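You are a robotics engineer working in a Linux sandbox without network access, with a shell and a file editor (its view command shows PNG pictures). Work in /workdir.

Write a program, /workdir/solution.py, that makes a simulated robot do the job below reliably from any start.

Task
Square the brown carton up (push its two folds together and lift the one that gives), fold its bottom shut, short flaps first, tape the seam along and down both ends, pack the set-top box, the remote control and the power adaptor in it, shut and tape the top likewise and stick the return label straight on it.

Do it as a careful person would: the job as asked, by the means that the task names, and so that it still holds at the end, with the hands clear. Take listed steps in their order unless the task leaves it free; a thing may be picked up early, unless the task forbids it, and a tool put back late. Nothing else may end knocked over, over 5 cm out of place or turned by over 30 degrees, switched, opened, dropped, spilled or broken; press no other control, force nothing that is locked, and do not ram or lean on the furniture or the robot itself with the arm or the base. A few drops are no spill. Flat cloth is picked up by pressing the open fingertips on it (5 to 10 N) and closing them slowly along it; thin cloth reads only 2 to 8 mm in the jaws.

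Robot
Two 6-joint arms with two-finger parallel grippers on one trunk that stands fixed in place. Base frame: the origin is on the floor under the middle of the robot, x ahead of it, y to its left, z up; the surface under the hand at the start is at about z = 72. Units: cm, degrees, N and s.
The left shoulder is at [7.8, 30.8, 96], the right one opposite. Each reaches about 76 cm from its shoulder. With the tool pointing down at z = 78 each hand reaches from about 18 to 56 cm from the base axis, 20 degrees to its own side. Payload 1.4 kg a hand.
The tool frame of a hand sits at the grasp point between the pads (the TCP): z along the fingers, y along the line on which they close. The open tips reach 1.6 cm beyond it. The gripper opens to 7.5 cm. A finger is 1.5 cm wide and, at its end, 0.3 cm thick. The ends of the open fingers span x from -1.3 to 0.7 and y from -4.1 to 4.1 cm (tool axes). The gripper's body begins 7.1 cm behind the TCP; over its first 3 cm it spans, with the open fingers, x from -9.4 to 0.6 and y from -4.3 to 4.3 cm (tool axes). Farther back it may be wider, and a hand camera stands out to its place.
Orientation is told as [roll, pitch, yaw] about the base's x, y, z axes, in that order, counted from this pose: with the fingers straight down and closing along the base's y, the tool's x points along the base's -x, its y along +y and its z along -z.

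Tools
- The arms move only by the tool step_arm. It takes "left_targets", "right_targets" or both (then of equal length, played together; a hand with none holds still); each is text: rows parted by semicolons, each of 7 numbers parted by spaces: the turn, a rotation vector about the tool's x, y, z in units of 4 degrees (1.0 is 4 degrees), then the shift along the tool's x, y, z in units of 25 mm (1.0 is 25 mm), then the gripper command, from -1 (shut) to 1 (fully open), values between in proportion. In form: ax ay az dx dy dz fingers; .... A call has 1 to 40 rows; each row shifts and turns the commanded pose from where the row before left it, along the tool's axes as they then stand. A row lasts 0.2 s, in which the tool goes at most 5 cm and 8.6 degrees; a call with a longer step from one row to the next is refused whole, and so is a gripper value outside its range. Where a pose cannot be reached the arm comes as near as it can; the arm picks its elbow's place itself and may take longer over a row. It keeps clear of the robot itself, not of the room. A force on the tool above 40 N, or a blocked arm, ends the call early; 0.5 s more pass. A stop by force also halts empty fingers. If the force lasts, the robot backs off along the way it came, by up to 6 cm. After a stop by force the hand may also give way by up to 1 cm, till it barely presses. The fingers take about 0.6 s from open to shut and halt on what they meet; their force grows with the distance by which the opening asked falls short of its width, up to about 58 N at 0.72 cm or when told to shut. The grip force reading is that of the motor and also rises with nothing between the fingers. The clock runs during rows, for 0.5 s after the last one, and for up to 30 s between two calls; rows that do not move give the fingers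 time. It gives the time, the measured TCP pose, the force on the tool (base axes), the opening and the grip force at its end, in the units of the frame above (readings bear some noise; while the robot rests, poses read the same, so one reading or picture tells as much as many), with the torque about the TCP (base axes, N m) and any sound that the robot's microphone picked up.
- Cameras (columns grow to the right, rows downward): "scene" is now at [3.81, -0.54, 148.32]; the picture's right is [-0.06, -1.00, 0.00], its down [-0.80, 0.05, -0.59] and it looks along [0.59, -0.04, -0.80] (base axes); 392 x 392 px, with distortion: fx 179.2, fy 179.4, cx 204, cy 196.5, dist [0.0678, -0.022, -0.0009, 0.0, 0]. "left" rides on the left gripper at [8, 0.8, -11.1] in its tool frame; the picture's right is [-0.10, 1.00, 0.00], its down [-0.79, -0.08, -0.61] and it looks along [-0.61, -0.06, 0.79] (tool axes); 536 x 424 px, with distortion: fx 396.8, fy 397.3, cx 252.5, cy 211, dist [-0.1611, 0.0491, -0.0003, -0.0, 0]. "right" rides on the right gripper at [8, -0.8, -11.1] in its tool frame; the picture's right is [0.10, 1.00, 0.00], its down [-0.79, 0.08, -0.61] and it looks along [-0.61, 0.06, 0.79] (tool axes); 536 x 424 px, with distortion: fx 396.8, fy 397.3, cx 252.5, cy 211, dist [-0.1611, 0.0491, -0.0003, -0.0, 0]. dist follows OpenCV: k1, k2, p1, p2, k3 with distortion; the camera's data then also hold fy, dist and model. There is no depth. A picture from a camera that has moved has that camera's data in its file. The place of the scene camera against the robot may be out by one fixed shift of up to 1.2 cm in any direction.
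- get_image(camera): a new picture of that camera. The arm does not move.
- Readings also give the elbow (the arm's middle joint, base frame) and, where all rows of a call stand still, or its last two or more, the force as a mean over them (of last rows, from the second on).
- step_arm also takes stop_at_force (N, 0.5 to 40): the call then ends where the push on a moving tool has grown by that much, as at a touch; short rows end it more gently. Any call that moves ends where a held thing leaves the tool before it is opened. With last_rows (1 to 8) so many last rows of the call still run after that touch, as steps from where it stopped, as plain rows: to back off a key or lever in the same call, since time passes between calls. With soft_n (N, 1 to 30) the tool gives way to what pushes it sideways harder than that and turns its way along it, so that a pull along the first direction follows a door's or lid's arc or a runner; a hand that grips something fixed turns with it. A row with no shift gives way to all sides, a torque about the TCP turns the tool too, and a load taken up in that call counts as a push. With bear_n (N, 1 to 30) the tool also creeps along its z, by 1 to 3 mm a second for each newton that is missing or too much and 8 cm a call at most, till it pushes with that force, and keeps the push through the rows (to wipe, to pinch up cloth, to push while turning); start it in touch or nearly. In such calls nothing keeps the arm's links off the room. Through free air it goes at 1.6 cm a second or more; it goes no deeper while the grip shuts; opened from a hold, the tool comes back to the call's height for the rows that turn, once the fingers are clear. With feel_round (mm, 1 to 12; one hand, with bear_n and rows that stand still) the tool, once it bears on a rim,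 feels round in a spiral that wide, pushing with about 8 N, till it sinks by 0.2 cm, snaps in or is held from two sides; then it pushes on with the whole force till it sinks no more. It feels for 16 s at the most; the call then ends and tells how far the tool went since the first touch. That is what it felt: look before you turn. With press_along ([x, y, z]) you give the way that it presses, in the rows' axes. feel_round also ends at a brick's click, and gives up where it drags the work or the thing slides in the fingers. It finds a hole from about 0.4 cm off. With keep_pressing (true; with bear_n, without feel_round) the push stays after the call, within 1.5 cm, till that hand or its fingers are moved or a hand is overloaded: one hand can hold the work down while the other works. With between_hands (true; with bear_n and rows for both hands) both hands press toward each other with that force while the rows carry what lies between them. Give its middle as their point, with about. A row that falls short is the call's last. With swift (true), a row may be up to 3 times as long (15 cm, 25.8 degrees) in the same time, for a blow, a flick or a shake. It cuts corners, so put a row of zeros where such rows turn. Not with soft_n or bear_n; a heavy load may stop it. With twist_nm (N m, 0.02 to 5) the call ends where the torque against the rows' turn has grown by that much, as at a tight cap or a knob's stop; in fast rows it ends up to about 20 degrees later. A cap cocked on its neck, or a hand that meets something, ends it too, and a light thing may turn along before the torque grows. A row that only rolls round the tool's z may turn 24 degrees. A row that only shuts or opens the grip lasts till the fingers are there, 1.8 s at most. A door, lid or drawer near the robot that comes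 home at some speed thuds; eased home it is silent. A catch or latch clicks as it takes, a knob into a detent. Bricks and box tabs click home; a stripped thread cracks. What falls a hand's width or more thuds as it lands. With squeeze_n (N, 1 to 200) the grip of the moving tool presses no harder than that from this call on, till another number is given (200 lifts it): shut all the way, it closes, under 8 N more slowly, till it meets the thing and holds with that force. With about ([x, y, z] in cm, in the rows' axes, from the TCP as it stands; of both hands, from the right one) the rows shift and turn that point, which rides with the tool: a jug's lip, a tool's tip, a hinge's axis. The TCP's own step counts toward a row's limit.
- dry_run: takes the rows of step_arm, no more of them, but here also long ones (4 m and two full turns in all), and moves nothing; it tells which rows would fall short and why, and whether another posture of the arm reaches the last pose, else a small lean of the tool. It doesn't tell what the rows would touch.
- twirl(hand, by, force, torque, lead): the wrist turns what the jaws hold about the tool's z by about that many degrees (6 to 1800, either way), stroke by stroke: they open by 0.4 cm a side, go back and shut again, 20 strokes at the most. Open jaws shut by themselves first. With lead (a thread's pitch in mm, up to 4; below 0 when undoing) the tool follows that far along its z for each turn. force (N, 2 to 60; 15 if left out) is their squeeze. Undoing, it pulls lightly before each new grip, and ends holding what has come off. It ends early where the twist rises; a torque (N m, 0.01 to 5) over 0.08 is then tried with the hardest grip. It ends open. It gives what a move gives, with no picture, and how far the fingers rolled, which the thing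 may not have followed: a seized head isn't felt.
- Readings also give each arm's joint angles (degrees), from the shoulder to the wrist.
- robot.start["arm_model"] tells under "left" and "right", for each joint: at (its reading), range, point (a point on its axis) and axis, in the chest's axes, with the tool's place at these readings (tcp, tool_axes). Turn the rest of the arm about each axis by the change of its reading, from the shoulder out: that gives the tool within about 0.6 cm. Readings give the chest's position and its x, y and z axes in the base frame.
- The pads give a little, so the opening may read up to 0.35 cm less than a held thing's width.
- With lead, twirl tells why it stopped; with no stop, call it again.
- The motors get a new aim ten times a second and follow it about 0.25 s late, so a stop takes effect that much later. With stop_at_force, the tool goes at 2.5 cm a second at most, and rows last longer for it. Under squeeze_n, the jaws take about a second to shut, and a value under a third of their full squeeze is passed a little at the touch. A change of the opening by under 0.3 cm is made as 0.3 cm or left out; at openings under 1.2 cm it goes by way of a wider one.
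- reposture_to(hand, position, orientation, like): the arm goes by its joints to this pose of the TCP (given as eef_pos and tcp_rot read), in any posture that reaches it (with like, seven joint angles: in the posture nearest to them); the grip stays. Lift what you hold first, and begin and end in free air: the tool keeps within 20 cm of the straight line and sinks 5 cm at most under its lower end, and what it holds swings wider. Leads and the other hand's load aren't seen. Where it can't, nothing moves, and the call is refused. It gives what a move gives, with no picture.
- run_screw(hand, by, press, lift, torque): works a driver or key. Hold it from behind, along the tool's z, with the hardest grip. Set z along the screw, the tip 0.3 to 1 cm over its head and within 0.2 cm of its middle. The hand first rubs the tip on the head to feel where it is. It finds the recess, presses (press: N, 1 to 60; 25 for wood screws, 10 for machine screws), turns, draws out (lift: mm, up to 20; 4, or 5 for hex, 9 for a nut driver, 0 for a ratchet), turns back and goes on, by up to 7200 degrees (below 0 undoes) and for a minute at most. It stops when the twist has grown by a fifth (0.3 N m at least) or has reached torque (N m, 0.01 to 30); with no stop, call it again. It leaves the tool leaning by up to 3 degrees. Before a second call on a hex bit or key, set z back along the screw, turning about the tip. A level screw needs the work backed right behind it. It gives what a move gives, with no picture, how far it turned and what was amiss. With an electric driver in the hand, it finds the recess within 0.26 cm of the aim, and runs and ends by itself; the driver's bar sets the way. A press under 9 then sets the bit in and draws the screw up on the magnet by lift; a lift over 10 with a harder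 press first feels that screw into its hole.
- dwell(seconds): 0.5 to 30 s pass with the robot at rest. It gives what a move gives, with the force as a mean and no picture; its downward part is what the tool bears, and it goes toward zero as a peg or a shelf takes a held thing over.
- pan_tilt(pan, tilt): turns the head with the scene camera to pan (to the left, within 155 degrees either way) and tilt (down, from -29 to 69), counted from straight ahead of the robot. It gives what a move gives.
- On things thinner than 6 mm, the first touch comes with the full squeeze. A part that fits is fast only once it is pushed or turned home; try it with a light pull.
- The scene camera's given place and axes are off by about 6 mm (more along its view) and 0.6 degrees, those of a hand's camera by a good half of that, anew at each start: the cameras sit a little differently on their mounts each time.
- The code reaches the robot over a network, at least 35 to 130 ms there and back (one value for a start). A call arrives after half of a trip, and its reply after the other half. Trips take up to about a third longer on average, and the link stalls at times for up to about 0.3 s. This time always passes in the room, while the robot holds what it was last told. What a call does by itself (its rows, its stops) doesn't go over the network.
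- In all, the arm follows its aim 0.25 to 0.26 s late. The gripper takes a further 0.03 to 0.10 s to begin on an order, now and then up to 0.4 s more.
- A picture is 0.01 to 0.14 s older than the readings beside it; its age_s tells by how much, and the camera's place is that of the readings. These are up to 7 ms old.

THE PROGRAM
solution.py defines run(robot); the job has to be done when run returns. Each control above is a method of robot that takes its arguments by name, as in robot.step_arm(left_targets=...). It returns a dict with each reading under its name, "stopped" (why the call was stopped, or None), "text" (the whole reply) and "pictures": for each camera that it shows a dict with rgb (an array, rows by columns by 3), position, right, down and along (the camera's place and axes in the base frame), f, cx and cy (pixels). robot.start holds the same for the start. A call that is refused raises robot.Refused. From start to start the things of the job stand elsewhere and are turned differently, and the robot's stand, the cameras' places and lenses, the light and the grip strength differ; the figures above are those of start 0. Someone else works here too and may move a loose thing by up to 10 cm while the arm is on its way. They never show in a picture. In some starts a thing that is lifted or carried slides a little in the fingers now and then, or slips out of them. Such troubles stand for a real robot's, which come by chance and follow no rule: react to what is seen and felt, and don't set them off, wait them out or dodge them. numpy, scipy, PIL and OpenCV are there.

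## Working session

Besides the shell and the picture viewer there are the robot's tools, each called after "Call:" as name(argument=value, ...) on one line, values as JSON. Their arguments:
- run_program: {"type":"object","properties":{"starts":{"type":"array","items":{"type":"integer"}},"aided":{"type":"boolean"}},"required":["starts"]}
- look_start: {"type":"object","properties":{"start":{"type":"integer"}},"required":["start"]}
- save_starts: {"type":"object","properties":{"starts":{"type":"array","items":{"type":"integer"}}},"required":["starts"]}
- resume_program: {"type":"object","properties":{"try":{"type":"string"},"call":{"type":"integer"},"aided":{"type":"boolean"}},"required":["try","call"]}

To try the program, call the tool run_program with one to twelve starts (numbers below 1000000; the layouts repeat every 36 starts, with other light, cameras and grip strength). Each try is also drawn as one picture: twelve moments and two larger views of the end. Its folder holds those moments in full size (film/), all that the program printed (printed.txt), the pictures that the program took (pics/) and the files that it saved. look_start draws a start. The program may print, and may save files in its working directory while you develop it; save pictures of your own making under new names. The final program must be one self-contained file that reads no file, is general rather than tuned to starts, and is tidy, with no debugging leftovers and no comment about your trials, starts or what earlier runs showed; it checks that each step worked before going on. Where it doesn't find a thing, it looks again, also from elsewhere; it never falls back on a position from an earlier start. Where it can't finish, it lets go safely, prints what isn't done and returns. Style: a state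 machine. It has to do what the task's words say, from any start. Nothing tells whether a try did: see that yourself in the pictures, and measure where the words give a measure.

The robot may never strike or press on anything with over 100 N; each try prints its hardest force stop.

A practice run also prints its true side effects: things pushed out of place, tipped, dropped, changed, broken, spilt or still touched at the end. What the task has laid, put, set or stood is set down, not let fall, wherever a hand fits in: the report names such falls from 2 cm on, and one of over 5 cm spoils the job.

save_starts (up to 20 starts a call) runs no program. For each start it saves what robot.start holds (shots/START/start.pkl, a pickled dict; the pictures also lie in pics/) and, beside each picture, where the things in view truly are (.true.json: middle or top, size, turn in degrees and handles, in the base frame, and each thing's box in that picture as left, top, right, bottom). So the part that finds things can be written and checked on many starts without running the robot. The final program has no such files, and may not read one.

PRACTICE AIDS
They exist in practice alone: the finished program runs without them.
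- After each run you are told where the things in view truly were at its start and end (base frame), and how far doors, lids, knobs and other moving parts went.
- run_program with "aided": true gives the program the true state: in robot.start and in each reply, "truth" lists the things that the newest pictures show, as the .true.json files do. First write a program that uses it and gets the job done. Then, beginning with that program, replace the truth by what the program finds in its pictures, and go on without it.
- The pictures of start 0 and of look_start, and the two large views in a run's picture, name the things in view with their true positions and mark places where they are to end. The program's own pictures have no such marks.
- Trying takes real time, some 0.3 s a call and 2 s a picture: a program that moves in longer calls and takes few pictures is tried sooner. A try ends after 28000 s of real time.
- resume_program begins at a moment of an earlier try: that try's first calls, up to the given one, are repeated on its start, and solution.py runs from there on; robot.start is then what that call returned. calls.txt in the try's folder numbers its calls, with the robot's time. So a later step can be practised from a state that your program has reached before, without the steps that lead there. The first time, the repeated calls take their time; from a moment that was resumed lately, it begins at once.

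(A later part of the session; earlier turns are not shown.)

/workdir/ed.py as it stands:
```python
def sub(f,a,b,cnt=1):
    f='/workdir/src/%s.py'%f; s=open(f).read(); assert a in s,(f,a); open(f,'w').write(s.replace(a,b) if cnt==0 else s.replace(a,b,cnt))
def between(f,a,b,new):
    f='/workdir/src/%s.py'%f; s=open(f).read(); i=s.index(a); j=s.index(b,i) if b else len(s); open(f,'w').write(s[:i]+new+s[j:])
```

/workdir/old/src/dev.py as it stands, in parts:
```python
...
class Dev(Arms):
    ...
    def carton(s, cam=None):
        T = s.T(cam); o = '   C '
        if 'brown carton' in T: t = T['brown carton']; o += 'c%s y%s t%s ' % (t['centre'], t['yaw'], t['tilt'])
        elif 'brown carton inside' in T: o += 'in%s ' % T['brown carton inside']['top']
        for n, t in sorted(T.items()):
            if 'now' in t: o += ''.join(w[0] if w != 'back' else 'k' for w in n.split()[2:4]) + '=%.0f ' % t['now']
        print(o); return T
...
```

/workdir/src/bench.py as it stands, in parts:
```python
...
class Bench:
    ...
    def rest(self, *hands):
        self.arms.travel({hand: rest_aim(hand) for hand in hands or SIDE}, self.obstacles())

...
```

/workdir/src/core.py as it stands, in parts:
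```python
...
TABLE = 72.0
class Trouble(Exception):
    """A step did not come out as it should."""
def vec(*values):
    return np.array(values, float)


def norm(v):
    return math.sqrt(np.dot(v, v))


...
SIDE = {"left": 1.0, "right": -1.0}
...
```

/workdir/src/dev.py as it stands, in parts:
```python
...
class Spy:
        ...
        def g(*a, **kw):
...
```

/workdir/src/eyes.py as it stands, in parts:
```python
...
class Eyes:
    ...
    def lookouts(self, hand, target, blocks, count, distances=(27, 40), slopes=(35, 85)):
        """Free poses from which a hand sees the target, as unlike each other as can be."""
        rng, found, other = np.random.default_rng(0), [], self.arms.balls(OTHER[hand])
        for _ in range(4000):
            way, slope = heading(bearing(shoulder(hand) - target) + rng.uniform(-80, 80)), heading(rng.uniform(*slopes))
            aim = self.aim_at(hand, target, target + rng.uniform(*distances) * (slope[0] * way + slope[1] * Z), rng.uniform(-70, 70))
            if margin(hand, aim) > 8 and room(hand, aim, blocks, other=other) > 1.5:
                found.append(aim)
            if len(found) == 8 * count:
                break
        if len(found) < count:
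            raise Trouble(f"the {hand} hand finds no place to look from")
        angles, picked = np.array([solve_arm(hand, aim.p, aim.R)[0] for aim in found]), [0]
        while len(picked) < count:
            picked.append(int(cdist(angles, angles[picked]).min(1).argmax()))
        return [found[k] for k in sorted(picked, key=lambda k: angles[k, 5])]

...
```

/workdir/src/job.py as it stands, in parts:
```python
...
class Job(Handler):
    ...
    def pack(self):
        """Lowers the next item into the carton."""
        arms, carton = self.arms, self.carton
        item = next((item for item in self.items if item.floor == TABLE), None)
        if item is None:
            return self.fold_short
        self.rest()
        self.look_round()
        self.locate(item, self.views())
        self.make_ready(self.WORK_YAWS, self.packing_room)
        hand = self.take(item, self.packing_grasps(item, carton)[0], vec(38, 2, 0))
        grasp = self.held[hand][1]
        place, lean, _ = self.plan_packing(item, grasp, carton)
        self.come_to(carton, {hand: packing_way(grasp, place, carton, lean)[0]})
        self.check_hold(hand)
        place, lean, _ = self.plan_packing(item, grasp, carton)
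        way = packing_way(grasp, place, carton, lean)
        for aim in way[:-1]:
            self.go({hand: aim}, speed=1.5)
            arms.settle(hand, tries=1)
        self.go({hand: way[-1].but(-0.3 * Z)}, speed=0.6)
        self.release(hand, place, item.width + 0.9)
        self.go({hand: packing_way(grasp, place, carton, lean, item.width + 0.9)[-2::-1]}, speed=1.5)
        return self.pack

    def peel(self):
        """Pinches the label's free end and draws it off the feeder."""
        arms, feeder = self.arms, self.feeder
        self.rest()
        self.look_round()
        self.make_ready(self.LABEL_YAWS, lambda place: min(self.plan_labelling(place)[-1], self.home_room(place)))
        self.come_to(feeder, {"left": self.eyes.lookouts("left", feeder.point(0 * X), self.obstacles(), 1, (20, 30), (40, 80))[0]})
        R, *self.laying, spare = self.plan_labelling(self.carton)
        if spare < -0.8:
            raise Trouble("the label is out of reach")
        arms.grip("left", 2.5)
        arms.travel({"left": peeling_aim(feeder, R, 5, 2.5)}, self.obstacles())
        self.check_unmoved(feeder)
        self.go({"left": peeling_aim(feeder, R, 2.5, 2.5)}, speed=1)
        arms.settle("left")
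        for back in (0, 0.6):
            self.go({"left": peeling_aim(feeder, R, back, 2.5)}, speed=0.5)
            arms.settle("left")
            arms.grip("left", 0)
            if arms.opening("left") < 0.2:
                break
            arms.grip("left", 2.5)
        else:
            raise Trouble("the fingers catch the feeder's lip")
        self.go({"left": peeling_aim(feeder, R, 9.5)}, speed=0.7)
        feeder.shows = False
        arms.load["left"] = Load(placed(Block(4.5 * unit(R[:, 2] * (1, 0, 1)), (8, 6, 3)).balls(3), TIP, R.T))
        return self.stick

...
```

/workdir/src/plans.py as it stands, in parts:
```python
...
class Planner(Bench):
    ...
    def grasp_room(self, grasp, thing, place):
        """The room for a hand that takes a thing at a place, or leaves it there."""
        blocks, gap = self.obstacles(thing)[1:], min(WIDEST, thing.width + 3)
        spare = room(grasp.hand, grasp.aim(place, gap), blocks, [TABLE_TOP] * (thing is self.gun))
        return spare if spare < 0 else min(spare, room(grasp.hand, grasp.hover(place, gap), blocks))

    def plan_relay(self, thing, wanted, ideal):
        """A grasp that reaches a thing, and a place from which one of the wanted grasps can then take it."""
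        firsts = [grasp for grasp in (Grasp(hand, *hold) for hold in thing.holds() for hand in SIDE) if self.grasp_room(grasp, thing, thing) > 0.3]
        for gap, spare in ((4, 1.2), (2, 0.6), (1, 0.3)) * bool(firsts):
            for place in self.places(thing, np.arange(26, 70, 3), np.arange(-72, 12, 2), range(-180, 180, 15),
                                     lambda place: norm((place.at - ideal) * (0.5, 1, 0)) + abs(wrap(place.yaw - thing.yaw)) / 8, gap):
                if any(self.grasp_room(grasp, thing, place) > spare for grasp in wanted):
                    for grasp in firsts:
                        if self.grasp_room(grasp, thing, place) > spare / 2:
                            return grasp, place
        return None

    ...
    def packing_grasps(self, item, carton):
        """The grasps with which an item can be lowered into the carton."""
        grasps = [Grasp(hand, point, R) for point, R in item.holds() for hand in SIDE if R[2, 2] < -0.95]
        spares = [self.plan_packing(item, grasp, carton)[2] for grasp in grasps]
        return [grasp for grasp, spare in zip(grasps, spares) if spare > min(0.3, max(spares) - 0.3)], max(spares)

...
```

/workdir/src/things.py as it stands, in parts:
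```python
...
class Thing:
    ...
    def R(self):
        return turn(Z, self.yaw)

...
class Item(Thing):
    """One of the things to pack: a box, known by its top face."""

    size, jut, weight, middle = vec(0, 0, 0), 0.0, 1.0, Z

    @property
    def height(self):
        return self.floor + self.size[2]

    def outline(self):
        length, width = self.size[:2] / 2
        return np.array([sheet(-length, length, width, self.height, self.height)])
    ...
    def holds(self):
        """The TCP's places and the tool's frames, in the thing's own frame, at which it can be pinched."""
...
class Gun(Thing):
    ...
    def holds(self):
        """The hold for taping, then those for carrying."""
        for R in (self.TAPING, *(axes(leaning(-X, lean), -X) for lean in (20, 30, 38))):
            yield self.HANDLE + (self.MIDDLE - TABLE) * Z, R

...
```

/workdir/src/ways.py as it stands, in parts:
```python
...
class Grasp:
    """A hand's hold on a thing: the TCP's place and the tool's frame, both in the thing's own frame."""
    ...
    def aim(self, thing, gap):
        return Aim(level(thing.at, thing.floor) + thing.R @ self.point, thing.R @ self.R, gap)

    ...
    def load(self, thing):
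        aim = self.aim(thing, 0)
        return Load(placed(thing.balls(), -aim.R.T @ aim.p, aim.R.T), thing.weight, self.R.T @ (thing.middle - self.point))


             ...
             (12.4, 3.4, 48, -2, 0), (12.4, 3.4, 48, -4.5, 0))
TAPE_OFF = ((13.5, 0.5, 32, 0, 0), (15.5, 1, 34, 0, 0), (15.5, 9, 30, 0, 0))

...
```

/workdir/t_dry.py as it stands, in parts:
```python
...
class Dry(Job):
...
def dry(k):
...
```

```bash
cd /workdir && cat > /tmp/e.py <<'E'
from ed import *
sub('ways',"(15.5, 9, 30, 0, 0))","(15.5, 9, 30, 0, 0), (4, 10.5, 10, 0, 0), (-8, 10.5, -5, 0, 0))")
sub('job','''        item = next((item for item in self.items if item.floor == TABLE), None)
        if item is None:
            return self.fold_short
        self.rest()
''','''        item = next((item for item in self.items if item.floor == TABLE), None)
        self.rest()
        if item is None:
            return self.fold_short
''')
sub('eyes',"""        angles, picked =""","""        found.sort(key=lambda aim: norm(aim.p - target))
        angles, picked =""")
sub('job',"1, (20, 30), (40, 80))[0]","1, (20, 38), (28, 80))[0]")
E
python - < /tmp/e.py; cat > /tmp/t.py <<'E'
import t_dry,pickle
from t_dry import *
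d=pickle.load(open('layouts.pkl','rb'))[26]; print({k:(np.round(v[0],0),round(v[1])) if isinstance(v,tuple) else round(v) for k,v in d.items()})
def dn(s,item):
    print('item',item.at,item.yaw,'carton',s.carton.at,s.carton.yaw,'gun',s.gun.at,s.gun.yaw)
    w=s.packing_grasps(item,s.carton); print(w[1],[(g.hand,round(math.degrees(math.acos(-g.R[2,2])))) for g in w[0]])
    gs=[Grasp(hand, *hold) for hold in item.holds() for hand in SIDE]; print(sorted([(round(s.grasp_room(g,item,item),1),g.hand,round(math.degrees(math.acos(-g.R[2,2])))) for g in gs])[-8:])
    raise Trouble('x')
Dry.draw_near=dn
dry(26)
E
python - < /tmp/t.py & python t_dry.py 8 22 12 28 13 > /tmp/a.txt; wait; cat /tmp/a.txt
```

```text
{'front': 38, 'left': 25, 'lx': 80, 'ly': -1, 'flat': (array([ 53., -16.,  80.]), -82), 'set-top box': (array([64.,  9., 73.]), 162), 'remote control': (array([57., 21., 73.]), 16), 'power adaptor': (array([50., 11., 74.]), -90), 'return label': (array([78., 13., 80.]), -103), 'blue tape gun': (array([ 66., -45.,   0.]), 24), 'guess': (np.float64(0.0), 0)}
item [64.2  9.   0. ] 162.0 carton [ 49. -13.   0.] 95 gun [ 50. -56.   0.] 30
0.549999999982201 [('right', 0), ('right', 0), ('right', 12), ('right', 12), ('right', 12), ('right', 12)]
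[(-5.3, 'left', 26), (-5.2, 'left', 25), (-1.2, 'left', 55), (-1.0, 'left', 55), (-0.8, 'left', 55), (0.2, 'left', 40), (0.4, 'left', 40), (0.4, 'left', 40)]
26  R38/2.4| drag10||| t49,-11,85/0.6|| R38/1.8| f0.7| s49,-15,130/1.2 f0.9| T1.8 R15/1.4| t53,-9,95/1.2| t49,-13,95/1.3|| TROUBLE pack x 34s 365s
8  R30/2.5| drag8||| t39,-23,95/0.5|| R30/1.7| f0.3| s41,-23,124/1.2 f1.0| T0.9 R15/1.5| s45,-23,95/1.2 t45,-21,95/1.4| t39,-23,105/0.9|| R0/2.5 P0.6| L0/1.1>35,2 R0/2.5 P0.7| L26/1.1>38,2 R0/2.5 P0.6|| f0.7 !l-1| s45,-15,130/1.2 f1.0| T1.3 R15/1.5| L1.1||| R20/2.5| 52s 852s
22  R38/2.5| drag18||| t39,-25,85/0.9|| R38/1.7| f0.3 !l-3| s41,-27,124/0.5 f0.9| T1.2 R15/1.6| s45,-25,95/0.5 t43,-25,95/1.2| t39,-27,95/1.2|| R0/2.5 P0.6| R0/2.5 P0.7| R12/1.5 P0.5|| s45,-15,95/2.1 f0.9| s45,-15,130/1.2 f1.0| T1.5 R15/1.6| L1.1||| R38/2.2| 125s 829s
12  R38/2.5| drag9||| t45,-13,85/0.7|| R30/0.4| f0.7| s45,-15,130/1.2 f1.1| T1.6 R15/1.3 !l-1| t49,-15,95/1.2| t45,-15,95/1.3|| L40/0.7>41,6 R0/2.4 P0.6| L25/1.0>41,4 R14/2.0 P0.3| L25/2.5>41,6 R14/1.3 P0.5|| f0.9| s45,-15,130/1.2 f1.0| T1.5 R15/1.3| L1.1||| R20/2.5| 13s 850s
28  R38/2.5||| t39,-21,85/1.0|| R38/1.3| f0.7 !l-3| s43,-17,130/1.2 f1.1| T1.2 R15/1.4| s41,-21,95/1.1 t45,-19,95/2.1| t41,-19,95/1.7|| R0/1.5 P0.6| L14/0.4>32,0 R0/1.1 P0.7| L40/1.6>38,2 R12/2.0 P0.5|| f0.9| s45,-15,130/1.2 f1.0| T1.5 R15/1.4| s39,-23,130/1.2 L1.0||| R30/1.1| 24s 843s
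13  R20/2.5| drag19||| t41,-15,95/1.0|| R20/2.5| f0.9| s43,-17,124/1.3 f1.0| T1.0 R15/1.6 !l-2| t45,-15,95/0.7| t43,-15,95/0.9|| R14/2.2 P0.3| L0/0.4>29,4 R0/2.2 P0.7| drag3 L40/1.4>32,4 R0/2.5 P0.6|| f0.9| s43,-15,124/1.5 f0.9| T1.0 R15/1.6| L1.2||| R20/2.5| 19s 835s
```

```bash
cd /workdir && cat > /tmp/e.py <<'E'
from ed import *
sub('things',"    size, jut, weight, middle = vec(0, 0, 0), 0.0, 1.0, Z","    size, jut, weight, middle, footing = vec(0, 0, 0), 0.0, 1.0, Z, 4.0")
sub('plans',"np.arange(26, 70, 3), np.arange(-72, 12, 2)","np.arange(max(26, self.table.front + 4.5), 70, 3), np.arange(-72, 12, 2)")
E
python - < /tmp/e.py; (python t_dry.py 26 25 27 35 7 15 > /tmp/a.txt &  python t_dry.py 3 5 9 11 17 19 21 23 29 31 33 32 34 > /tmp/b.txt; wait); cat /tmp/a.txt /tmp/b.txt | cut -c1-330
```

```text
26  R38/2.4| drag10||| t49,-11,85/0.6|| R30/0.4| f0.7| s49,-15,130/1.2 f0.9| T1.8 R15/2.2| t53,-9,95/1.2| t49,-13,95/1.3|| L40/0.4>42,6 R12/0.8 P0.5| L40/2.5>42,6 R12/2.0 P0.3| L25/2.5>42,8 R12/1.6 P0.5|| f0.8 !l-2| s49,-15,130/1.1 f1.0| T1.8 R15/2.2| L1.0||| R38/2.5| 28s 861s
25  R38/2.5| drag13||| t45,-11,95/0.8|| R38/2.5| f0.9| s45,-15,130/1.2 f1.1| T1.6 R15/1.3 !l-1| t49,-15,95/1.2| t45,-15,95/1.3|| L25/1.2>39,6 R0/1.1 P0.6| L0/1.4>39,4 R0/1.4 P0.7| drag27 TROUBLE pack no free way for the right arm 10s 470s
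27  R38/2.5| drag11||| t45,-11,95/0.8|| R38/2.5| f0.9| s45,-15,130/1.2 f1.1| T1.6 R15/1.7 !l-1| t49,-15,95/0.9| t45,-15,95/1.3|| L12/2.1>39,6 R12/1.3 P0.6| L12/2.5>39,4 R14/2.1 P0.3| drag19 R26/0.5>39,6 R12/2.5 P0.4|| f0.9| s45,-15,130/1.2 f1.0| T1.5 R15/1.7| L1.1||| R20/2.5| 15s 855s
35  R38/2.5| R0/2.5>45,-6| drag6||| s43,-23,85/1.5 t45,-23,85/0.5|| R38/2.5| f-3.8 TROUBLE fold_short the flaps are out of reach 8s 169s
7  R38/2.5| drag11||| t47,-9,85/1.2|| R38/1.6| f0.9| s47,-15,130/1.2 f1.0| T1.8 R15/1.7| t51,-11,95/1.2| t45,-15,95/1.3|| R14/0.6 P0.8| L25/1.2>40,4 R0/1.2 P0.7| L55/1.7>40,6 R14/1.5 P0.8|| f0.9| s45,-15,130/1.2 f1.0| T1.5 R15/1.7| L1.1||| R20/2.5| 8s 833s
15  R38/2.5| drag8||| t45,-11,95/0.8|| R38/2.5| f0.9| s45,-15,130/1.2 f1.1| T1.6 R15/1.3 !l-1| t49,-15,95/1.2| t45,-15,95/1.3|| L25/2.5>39,6 R0/1.1 P0.6| drag18 R14/0.7 P1.0| L55/1.3>39,6 R14/1.5 P0.5|| f0.9| s45,-15,130/1.2 f1.0| T1.5 R15/1.3| L1.1||| R20/2.5| 9s 845s
3  R20/2.5| drag10||| t43,-13,95/1.2|| R20/0.9| f0.9| s45,-15,130/1.2 f1.1| T1.6 R15/1.7 !l-1| t45,-15,95/1.2| t45,-15,95/1.3|| L40/2.5>34,4 R0/1.4 P0.6| L40/2.5>37,4 R12/1.5 P0.3| L12/1.1>34,4 R12/1.4 P0.5|| f0.9| s45,-15,130/1.2 f1.0| T1.5 R15/1.7| L1.1||| R20/2.5| 7s 851s
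5  R38/1.5| drag20||| t41,-15,95/1.2|| R38/2.5| f0.9| s45,-15,130/1.2 f1.1| T1.6 R15/1.6 !l-1| t45,-17,95/1.2| t47,-15,95/1.3|| L40/0.3>38,4 R0/1.3 P0.6| R14/0.2 P1.0| drag5 L12/0.6>38,4 R0/1.5 P0.6|| f0.7 !l-2| s45,-15,130/1.2 f1.0| T1.5 R15/1.6| L0.9||| R20/2.5| 7s 847s
9  R30/2.5| drag9||| t41,-15,95/1.2|| R30/0.7| f0.9| s43,-17,130/1.2 f1.1| T1.2 R15/1.5| s43,-15,95/1.2 t45,-15,95/2.1| t43,-15,95/1.5|| L25/0.6>32,4 R0/1.8 P0.6| L14/1.0>38,4 R14/2.1 P0.3| drag19 L0/0.4>38,4 R0/1.4 P0.6|| f0.9| s45,-15,130/1.2 f1.0| T1.3 R15/1.5| L1.1||| R20/2.5| 19s 878s
11  R20/2.2| drag18||| t43,-13,95/0.8|| R20/2.5| f0.9| s45,-15,130/1.2 f1.1| T1.3 R15/1.5 !l-1| t45,-15,95/1.2| t45,-15,95/1.3|| L0/2.5>35,4 R0/1.4 P0.6| L0/2.5>35,4 R0/1.1 P0.7| L0/0.4>35,4 R0/2.5 P0.6|| f0.9| s45,-15,130/1.2 f1.0| T1.3 R15/1.5| L1.1||| R20/2.5| 7s 841s
17  R38/2.5| drag14||| t39,-23,95/0.5|| R38/2.5| f0.3| s43,-23,124/1.0 f0.7| T1.6 R15/1.3 !l-2| t43,-23,95/0.7| t39,-23,105/0.9|| drag4 R0/1.1 P0.6| R0/2.5 P0.7| L25/0.7>39,2 R0/2.5 P0.6|| f0.7 !l-1| s45,-15,130/1.2 f1.0| T1.5 R15/1.3| L1.1||| R38/1.9| 36s 834s
19  R38/2.5| drag10||| t39,-17,85/1.9|| R30/0.6| f0.9 !l-1| s43,-19,130/0.8 f1.0| T1.2 R15/1.2| s41,-17,95/0.8 t45,-17,95/1.6| t41,-17,95/2.1|| drag5 R14/1.2 P0.3| R14/0.6 P1.0| R14/0.3 P0.4|| f0.9| s45,-15,130/1.2 f1.0| T1.5 R15/1.2| L1.0||| R20/2.5| 15s 819s
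21  R38/2.5| drag19||| s45,-17,85/2.1 t45,-17,85/1.0|| R38/1.5| f0.5 !l-5| s45,-19,124/1.2 f0.9| T1.5 R15/1.3| t49,-17,95/1.2| t45,-17,95/1.3|| drag4 R55/0.4>42,-38 TROUBLE pack no free way for the right arm 35s 419s
23  R38/2.5| drag13||| t45,-15,85/0.5|| R30/0.6| f0.7| s45,-17,130/1.2 f1.0| T1.9 R15/1.6| t49,-15,95/1.2| t45,-15,95/1.3|| L14/0.5>38,4 R0/1.1 P0.6| L0/2.5>38,4 R0/1.5 P0.7| L40/0.3>38,6 R14/1.6 P0.5|| f0.9| s45,-15,130/1.2 f1.0| T1.5 R15/1.6| L1.1||| R30/1.6| 18s 850s
29  R30/2.5| drag23||| t43,-13,95/1.2|| R20/0.5| f0.9| s45,-15,130/1.2 f1.1| T1.6 R15/1.6 !l-1| t45,-15,95/1.2| t45,-15,95/1.3|| L0/2.5>34,4 R0/1.8 P0.6| L0/2.5>37,4 R8/1.1 P0.9| L12/2.0>37,4 R0/1.3 P0.6|| f0.9| s45,-15,130/1.2 f1.0| T1.5 R15/1.6| L0.8||| R20/2.5| 8s 845s
31  R38/2.5| drag15||| t43,-13,95/1.2|| R38/2.5| f0.9| s45,-15,130/1.2 f1.1| T1.6 R15/2.0 !l-1| t45,-15,95/1.2| t45,-15,95/1.3|| L0/2.5>34,4 R0/1.8 P0.6| L8/2.5>34,2 R8/1.2 P0.9| L55/0.4>34,4 R12/1.4 P0.5|| f0.9| s45,-15,130/1.2 f1.0| T1.5 R15/2.0| L1.1||| R20/2.5| 8s 851s
33  R30/2.5| drag19||| t39,-21,85/1.2|| R30/2.5| f0.7 !l-3| s43,-23,124/1.0 f0.7| T1.6 R15/1.4 !l-2| t45,-21,95/0.7| t39,-21,95/1.5|| R14/1.0 P1.1| R14/1.0 P0.3| R8/0.2 P0.6|| f0.8 !l-2| s45,-15,130/1.2 f1.0| T1.5 R15/1.4| s43,-17,130/1.2 L0.8||| R20/2.5| 22s 813s
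32  R20/2.5| drag11||| t41,-11,95/0.9|| R20/2.5| f0.9| s41,-15,124/1.6 f0.8| T0.9 R15/1.5 !l-2| s45,-15,95/1.6 t45,-15,95/2.1| t45,-15,95/1.3|| L25/2.5>29,2 R0/2.5 P0.6| L40/0.4>29,4 R0/2.4 P0.7| drag12 L12/0.5>32,4 R12/2.1 P0.5|| f0.9| s41,-15,124/1.2 f0.9| T0.9 R15/1.5| L1.2||| R20/2.5| 40s 872s
34  R20/2.5| drag12||| t43,-13,95/1.2|| R20/2.5| f0.9| s41,-15,124/1.6 f0.8| T0.9 R15/1.9 !l-2| s45,-15,95/1.6 t45,-15,95/2.1| t45,-15,95/1.3|| R0/1.3 P0.6| L0/2.5>35,4 R0/1.1 P0.7| R14/1.5 P0.5|| f0.9| s41,-15,124/1.8 f0.9| T0.9 R15/1.9| L1.2||| R20/2.5| 41s 826s
```

```bash
cd /workdir && cat mk.sh && wc -l src/*.py && ls runs | tail -5 && cat src/dev.py
```

```text
#!/bin/bash
# mk.sh 'python lines' [runs/DIR:call ...]
(for f in $(cat parts) dev; do cat src/$f.py; done; [ -f ex/cur.py ] && cat ex/cur.py; echo "$1") > solution.py; shift
for m in "$@"; do d=$(ls -d runs/${m%%:*}); n=${m##*:}; t=$(grep "^$n " $d/calls.txt | cut -d" " -f2); echo "RESUME.append(($t, $n, '$(base64 -w0 $d/mark_$n.pkl)'))" >> solution.py; done
python -c "import ast;ast.parse(open('solution.py').read())"
   156 src/arms.py
   133 src/bench.py
   129 src/body.py
   208 src/cam.py
   238 src/core.py
   136 src/dev.py
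   118 src/eyes.py
   378 src/job.py
   189 src/moves.py
   175 src/plans.py
   319 src/things.py
   181 src/ways.py
  2360 total
102_start1
103_start1
104_start1
105_start1
106_start0


import pickle, base64, time, io, zlib
np.set_printoptions(precision=2, suppress=True, linewidth=200)
def f1(v): return ' '.join('%.1f' % x for x in np.ravel(v))
def to_rpy(R): return Rotation.from_matrix(R @ DOWN).as_euler("xyz", degrees=True)
def frame(T):
    g = lambda n: T.get('brown carton ' + n if n else 'brown carton')
    u = next(vec(*g(n)['axis']) * s for n, s in (('back bottom flap', 1), ('front bottom flap', -1), ('back top flap', -1), ('front top flap', 1)) if g(n))
    v = next(-vec(*g(n)['axis']) for n in ('left wall', 'back wall', 'right wall') if g(n))
    u = unit(u); v = unit(v - (v @ u) * u); w = np.cross(u, v)
    cs = [vec(*g(n)['centre']) + o for n, o in (('left wall', 11.15 * u), ('right wall', -11.15 * u)) if g(n)] or [vec(*g(n)['centre']) + o for n, o in (('back wall', -7.7 * w), ('', 7.7 * w)) if g(n)]
    return np.mean(cs, 0), u, v, w
class Spy:
    def __init__(s, robot, n=0): s.shots = []; s._r, s.n, s.start, s.T, s.log, s.Refused = robot, n, robot.start, {}, [], robot.Refused
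    def __getattr__(s, k):
        f = getattr(s._r, k)
        def g(*a, **kw):
            s.n += 1; r = f(*a, **kw)
            if k == 'get_image': s.shots = getattr(s, 'shots', []) + [(kw['camera'], {t['name']: t for t in r.get('truth') or []})]
            if r.get('truth'): s.T = {t['name']: t for t in r['truth']}; s.log.append((s.n, s.T))
            if r.get('stopped'): print('STOP', s.n, r['stopped'].replace('the force on the tool passed its limit','force')[11:].split(' (the read')[0].split(';')[0])
            for l in r.get('text', '').split('\n'):
                if 'out of reach' in l: print('  #%d' % s.n, l[:5], l[50:110])
                elif 'heard' in l and set(l[7:].split(', ')) != {'rip'}: print('#%d' % s.n, l[7:50], end='; ')
            s.last = r
            return r
        return g
class Plain(pickle.Pickler):
    def reducer_override(s, o):
        if isinstance(o, Spy): return str, ('ROBOT',)
        if type(o).__module__ == Aim.__module__ and not isinstance(o, type) and hasattr(o, '__dict__') and not callable(o): return dict, ({'__cls': type(o).__name__, '__d': o.__dict__},)
        return NotImplemented
def revive(o, robot, seen=None):
    seen = {} if seen is None else seen
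    if isinstance(o, str) and o == 'ROBOT': return robot
    if isinstance(o, dict):
        if '__cls' in o:
            if id(o) not in seen:
                seen[id(o)] = x = object.__new__(globals()[o['__cls']]); x.__dict__.update(revive(o['__d'], robot, seen))
                if isinstance(x, Block): x.__init__(x.centre, x.size, x.R)
            return seen[id(o)]
        return {k: revive(v, robot, seen) for k, v in o.items()}
    if isinstance(o, (list, tuple)): return type(o)(revive(v, robot, seen) for v in o)
    return o
RESUME = []; AWAY = True; SPOTS = []
QUIET = ('stow_gun', 'fetch_gun', 'peel', 'stick', 'return_gun'); STOP_AT = None; MOST_TROUBLES = 0; TRACE = SLOW = SHOW = ()
class Dev(Job):
    def let_go(s):
        s.troubles = getattr(s, 'troubles', 0) + 1
        if s.troubles > MOST_TROUBLES: s.say('gave up'); s.gave_up = True; return
        super().let_go()
    def views(s, *hands):
        vs = super().views(*hands)
        for k, v in enumerate(vs): v.shot = len(s.arms.robot.shots) - len(vs) + k
        return vs
    def best_fit(s, guesses, views, within):
        r = super().best_fit(guesses, views, within)
        if all(hasattr(v, 'shot') for v in views):
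            T = {}
            for v in views: T.update(s.arms.robot.shots[v.shot][1])
            rec = dict(n=s.arms.robot.n, state=s.name, guesses=guesses, within=within, found=r[0], quality=r[1], T=T, gauge=s.gauge, table=s.table,
                       views=[(v.shot, v.at, v.R, np.packbits(v.open), s.eyes.colour[s.arms.robot.shots[v.shot][0]]) for v in views])
            b = io.BytesIO(); Plain(b).dump(rec); SPOTS.append(zlib.compress(b.getvalue()))
        return r
    def undone(s): return super().undone()[:1]
    def finish(s):
        pickle.dump((len(getattr(s.arms.robot, 'shots', [])), SPOTS), open('spots.pkl', 'wb'))
        if AWAY:
            try: s.arms.robot.pan_tilt(pan=150, tilt=-20)
            except Exception: pass
    def say(s, *a, **k): print(*a, flush=True, **k)
    def true_carton(s):
        T = s.arms.robot.T
        try: c, u, v, w = frame(T)
        except Exception: return '?'
        g = lambda n: T.get('brown carton ' + n, {}).get('now')
        sk = g('left wall') or g('right wall') or 180 - (g('back wall') or 180)
        if isinstance(s.carton, FlatCarton):
            if 'brown carton inside' not in T: return 'flat? w%.0f' % sk
            t = T['brown carton inside']; return 'flat e[%s %.1f] w%.0f' % (f1((s.carton.at - vec(*t['top']) - 4.2 * heading(t['yaw'] + 90) - 7.5 * heading(t['yaw']) - s.gauge)[:2]), s.carton.yaw - t['yaw'], sk)
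        end = 'bottom' if s.carton.tumbles < 2 else 'top'
        fl = ','.join('-' if g(f'{n} {end} flap') is None else '%.0f' % g(f'{n} {end} flap') for n in ('left', 'right', 'front', 'back'))
        return 'T%d @%.0f,%.0f,%.0f e[%s %.1f] w%.0f/%.0f f%s' % (s.carton.tumbles, *s.carton.at[:2], s.carton.yaw, f1(s.carton.centre - c - s.gauge), wrap(s.carton.yaw - bearing(u), 180), sk, 90 + s.carton.skew, fl)
    def fold(s, flaps, way):
        lag = s.arms.lag; seen = []
        s.arms.lag = lambda h: (seen.append(lag(h)), seen[-1])[1]
        try: r = super().fold(flaps, way)
        finally: del s.arms.lag
        s.say('lag%.1f>%d' % (max(seen), r), end=' '); return r
    def go(s, ways, **o):
        try: super().go(ways, **o)
        finally:
            if s.name in TRACE:
                last = {h: w[-1] if isinstance(w, list) else w for h, w in ways.items()}
                s.say(s.arms.robot.n, ' | '.join('%s z%.1f d[%s] P[%s] F[%s] r%.0f' % (h[0], s.arms.now(h).tip[2], f1(s.arms.now(h).p + s.arms.now(h).R @ a.at - a.point), ' '.join('%.0f' % x for x in a.push), ' '.join('%.0f' % x for x in s.arms.reply[h + '_force']), norm(rotvec(s.arms.now(h).R @ a.R.T))) for h, a in last.items()))
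            if s.name in SHOW: s.arms.robot.get_image(camera='scene'); s.say('   ', s.tilt())
    def through(s, stops, **o):
        if s.name in SLOW:
            for x in stops: s.go(x, **{k: v for k, v in o.items() if k != 'hold'}); s.arms.robot.get_image(camera='scene'); s.say('   ', s.tilt())
        else: super().through(stops, **o)
    def tilt(s):
        try: c, u, v, w = frame(s.arms.robot.T); return 'c[%s] v[%s] %s' % (f1(c + s.gauge), f1(v), s.true_carton().split(' w')[1])
        except Exception: return '?'
    def onlabel(s):
        T = s.arms.robot.T; L = T.get('return label')
        try: c, u, v, w = frame(T); u = u * np.sign(u @ s.carton.along)
        except Exception: return '?'
        return L and 'L[%s] y%.0f t%s' % (f1(np.array([u, np.cross(u, Z), Z]) @ (vec(*L['centre']) - c)), wrap(L['yaw'] - 90 - bearing(u), 180), L.get('tilt'))
    def inbox(s):
        T = s.arms.robot.T; c = s.carton
        return ' '.join('%s[%s %.0f]' % (t.name[:3], f1(np.array([c.along, c.away, Z]) @ (vec(*T[t.name]['centre']) + s.gauge - level(c.at, TABLE))), wrap(T[t.name]['yaw'] - c.yaw, 180)) for t in s.items if t.name in T and t.floor > TABLE)
    def step(s, state):
        s.name = name = state.__name__; n = s.arms.robot.n
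        b = io.BytesIO(); Plain(b).dump((s, name)); open('mark_%d.pkl' % n, 'wb').write(zlib.compress(b.getvalue()))
        s.count[name] = s.count.get(name, 0) + 1
        if getattr(s, 'gave_up', 0) or any(x in (name, (name, s.count[name])) for x in (STOP_AT if isinstance(STOP_AT, list) else [STOP_AT])): return None
        try: return super().step(state)
        except Exception as e:
            import traceback; s.say('CRASH', repr(e)[:200], [(f.name, f.line[:50]) for f in traceback.extract_tb(e.__traceback__)[-3:]])
        finally:
            if name == 'survey' and 'brown carton inside' in s.arms.robot.T:
                t = s.arms.robot.T['brown carton inside']; s.gauge = level(s.carton.at - vec(*t['top']) - 4.2 * heading(t['yaw'] + 90) - 7.5 * heading(t['yaw'])); s.say('gauge', f1(s.gauge[:2]))
            elif s.arms.robot.T and name == 'pack': s.say('%d pack:' % n, s.true_carton(), s.inbox())
            elif s.arms.robot.T and name == 'press': s.say('%d press:' % n, s.onlabel())
            elif s.arms.robot.T and name in QUIET: s.say('%d %s;' % (n, name), end=' ')
            elif s.arms.robot.T: s.say('%d %s:' % (n, name), s.true_carton())
            else: s.say('%d %s' % (n, name), end='; ')
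def run(robot):
    spy = Spy(robot)
    for t, n, blob in RESUME:
        if abs(robot.start['t'] - t) < 0.3 or len(RESUME) == 1:
            spy.n = n; job, name = revive(pickle.loads(zlib.decompress(base64.b64decode(blob))), spy); job.arms.reply = robot.start; job.count = {}; job.troubles = 0; job.visits = collections.Counter()
            job.run(getattr(job, name)); return job.finish()
    job = Dev(spy); job.gauge = np.zeros(3); job.count = {}
    job.run(job.survey); job.finish()
```

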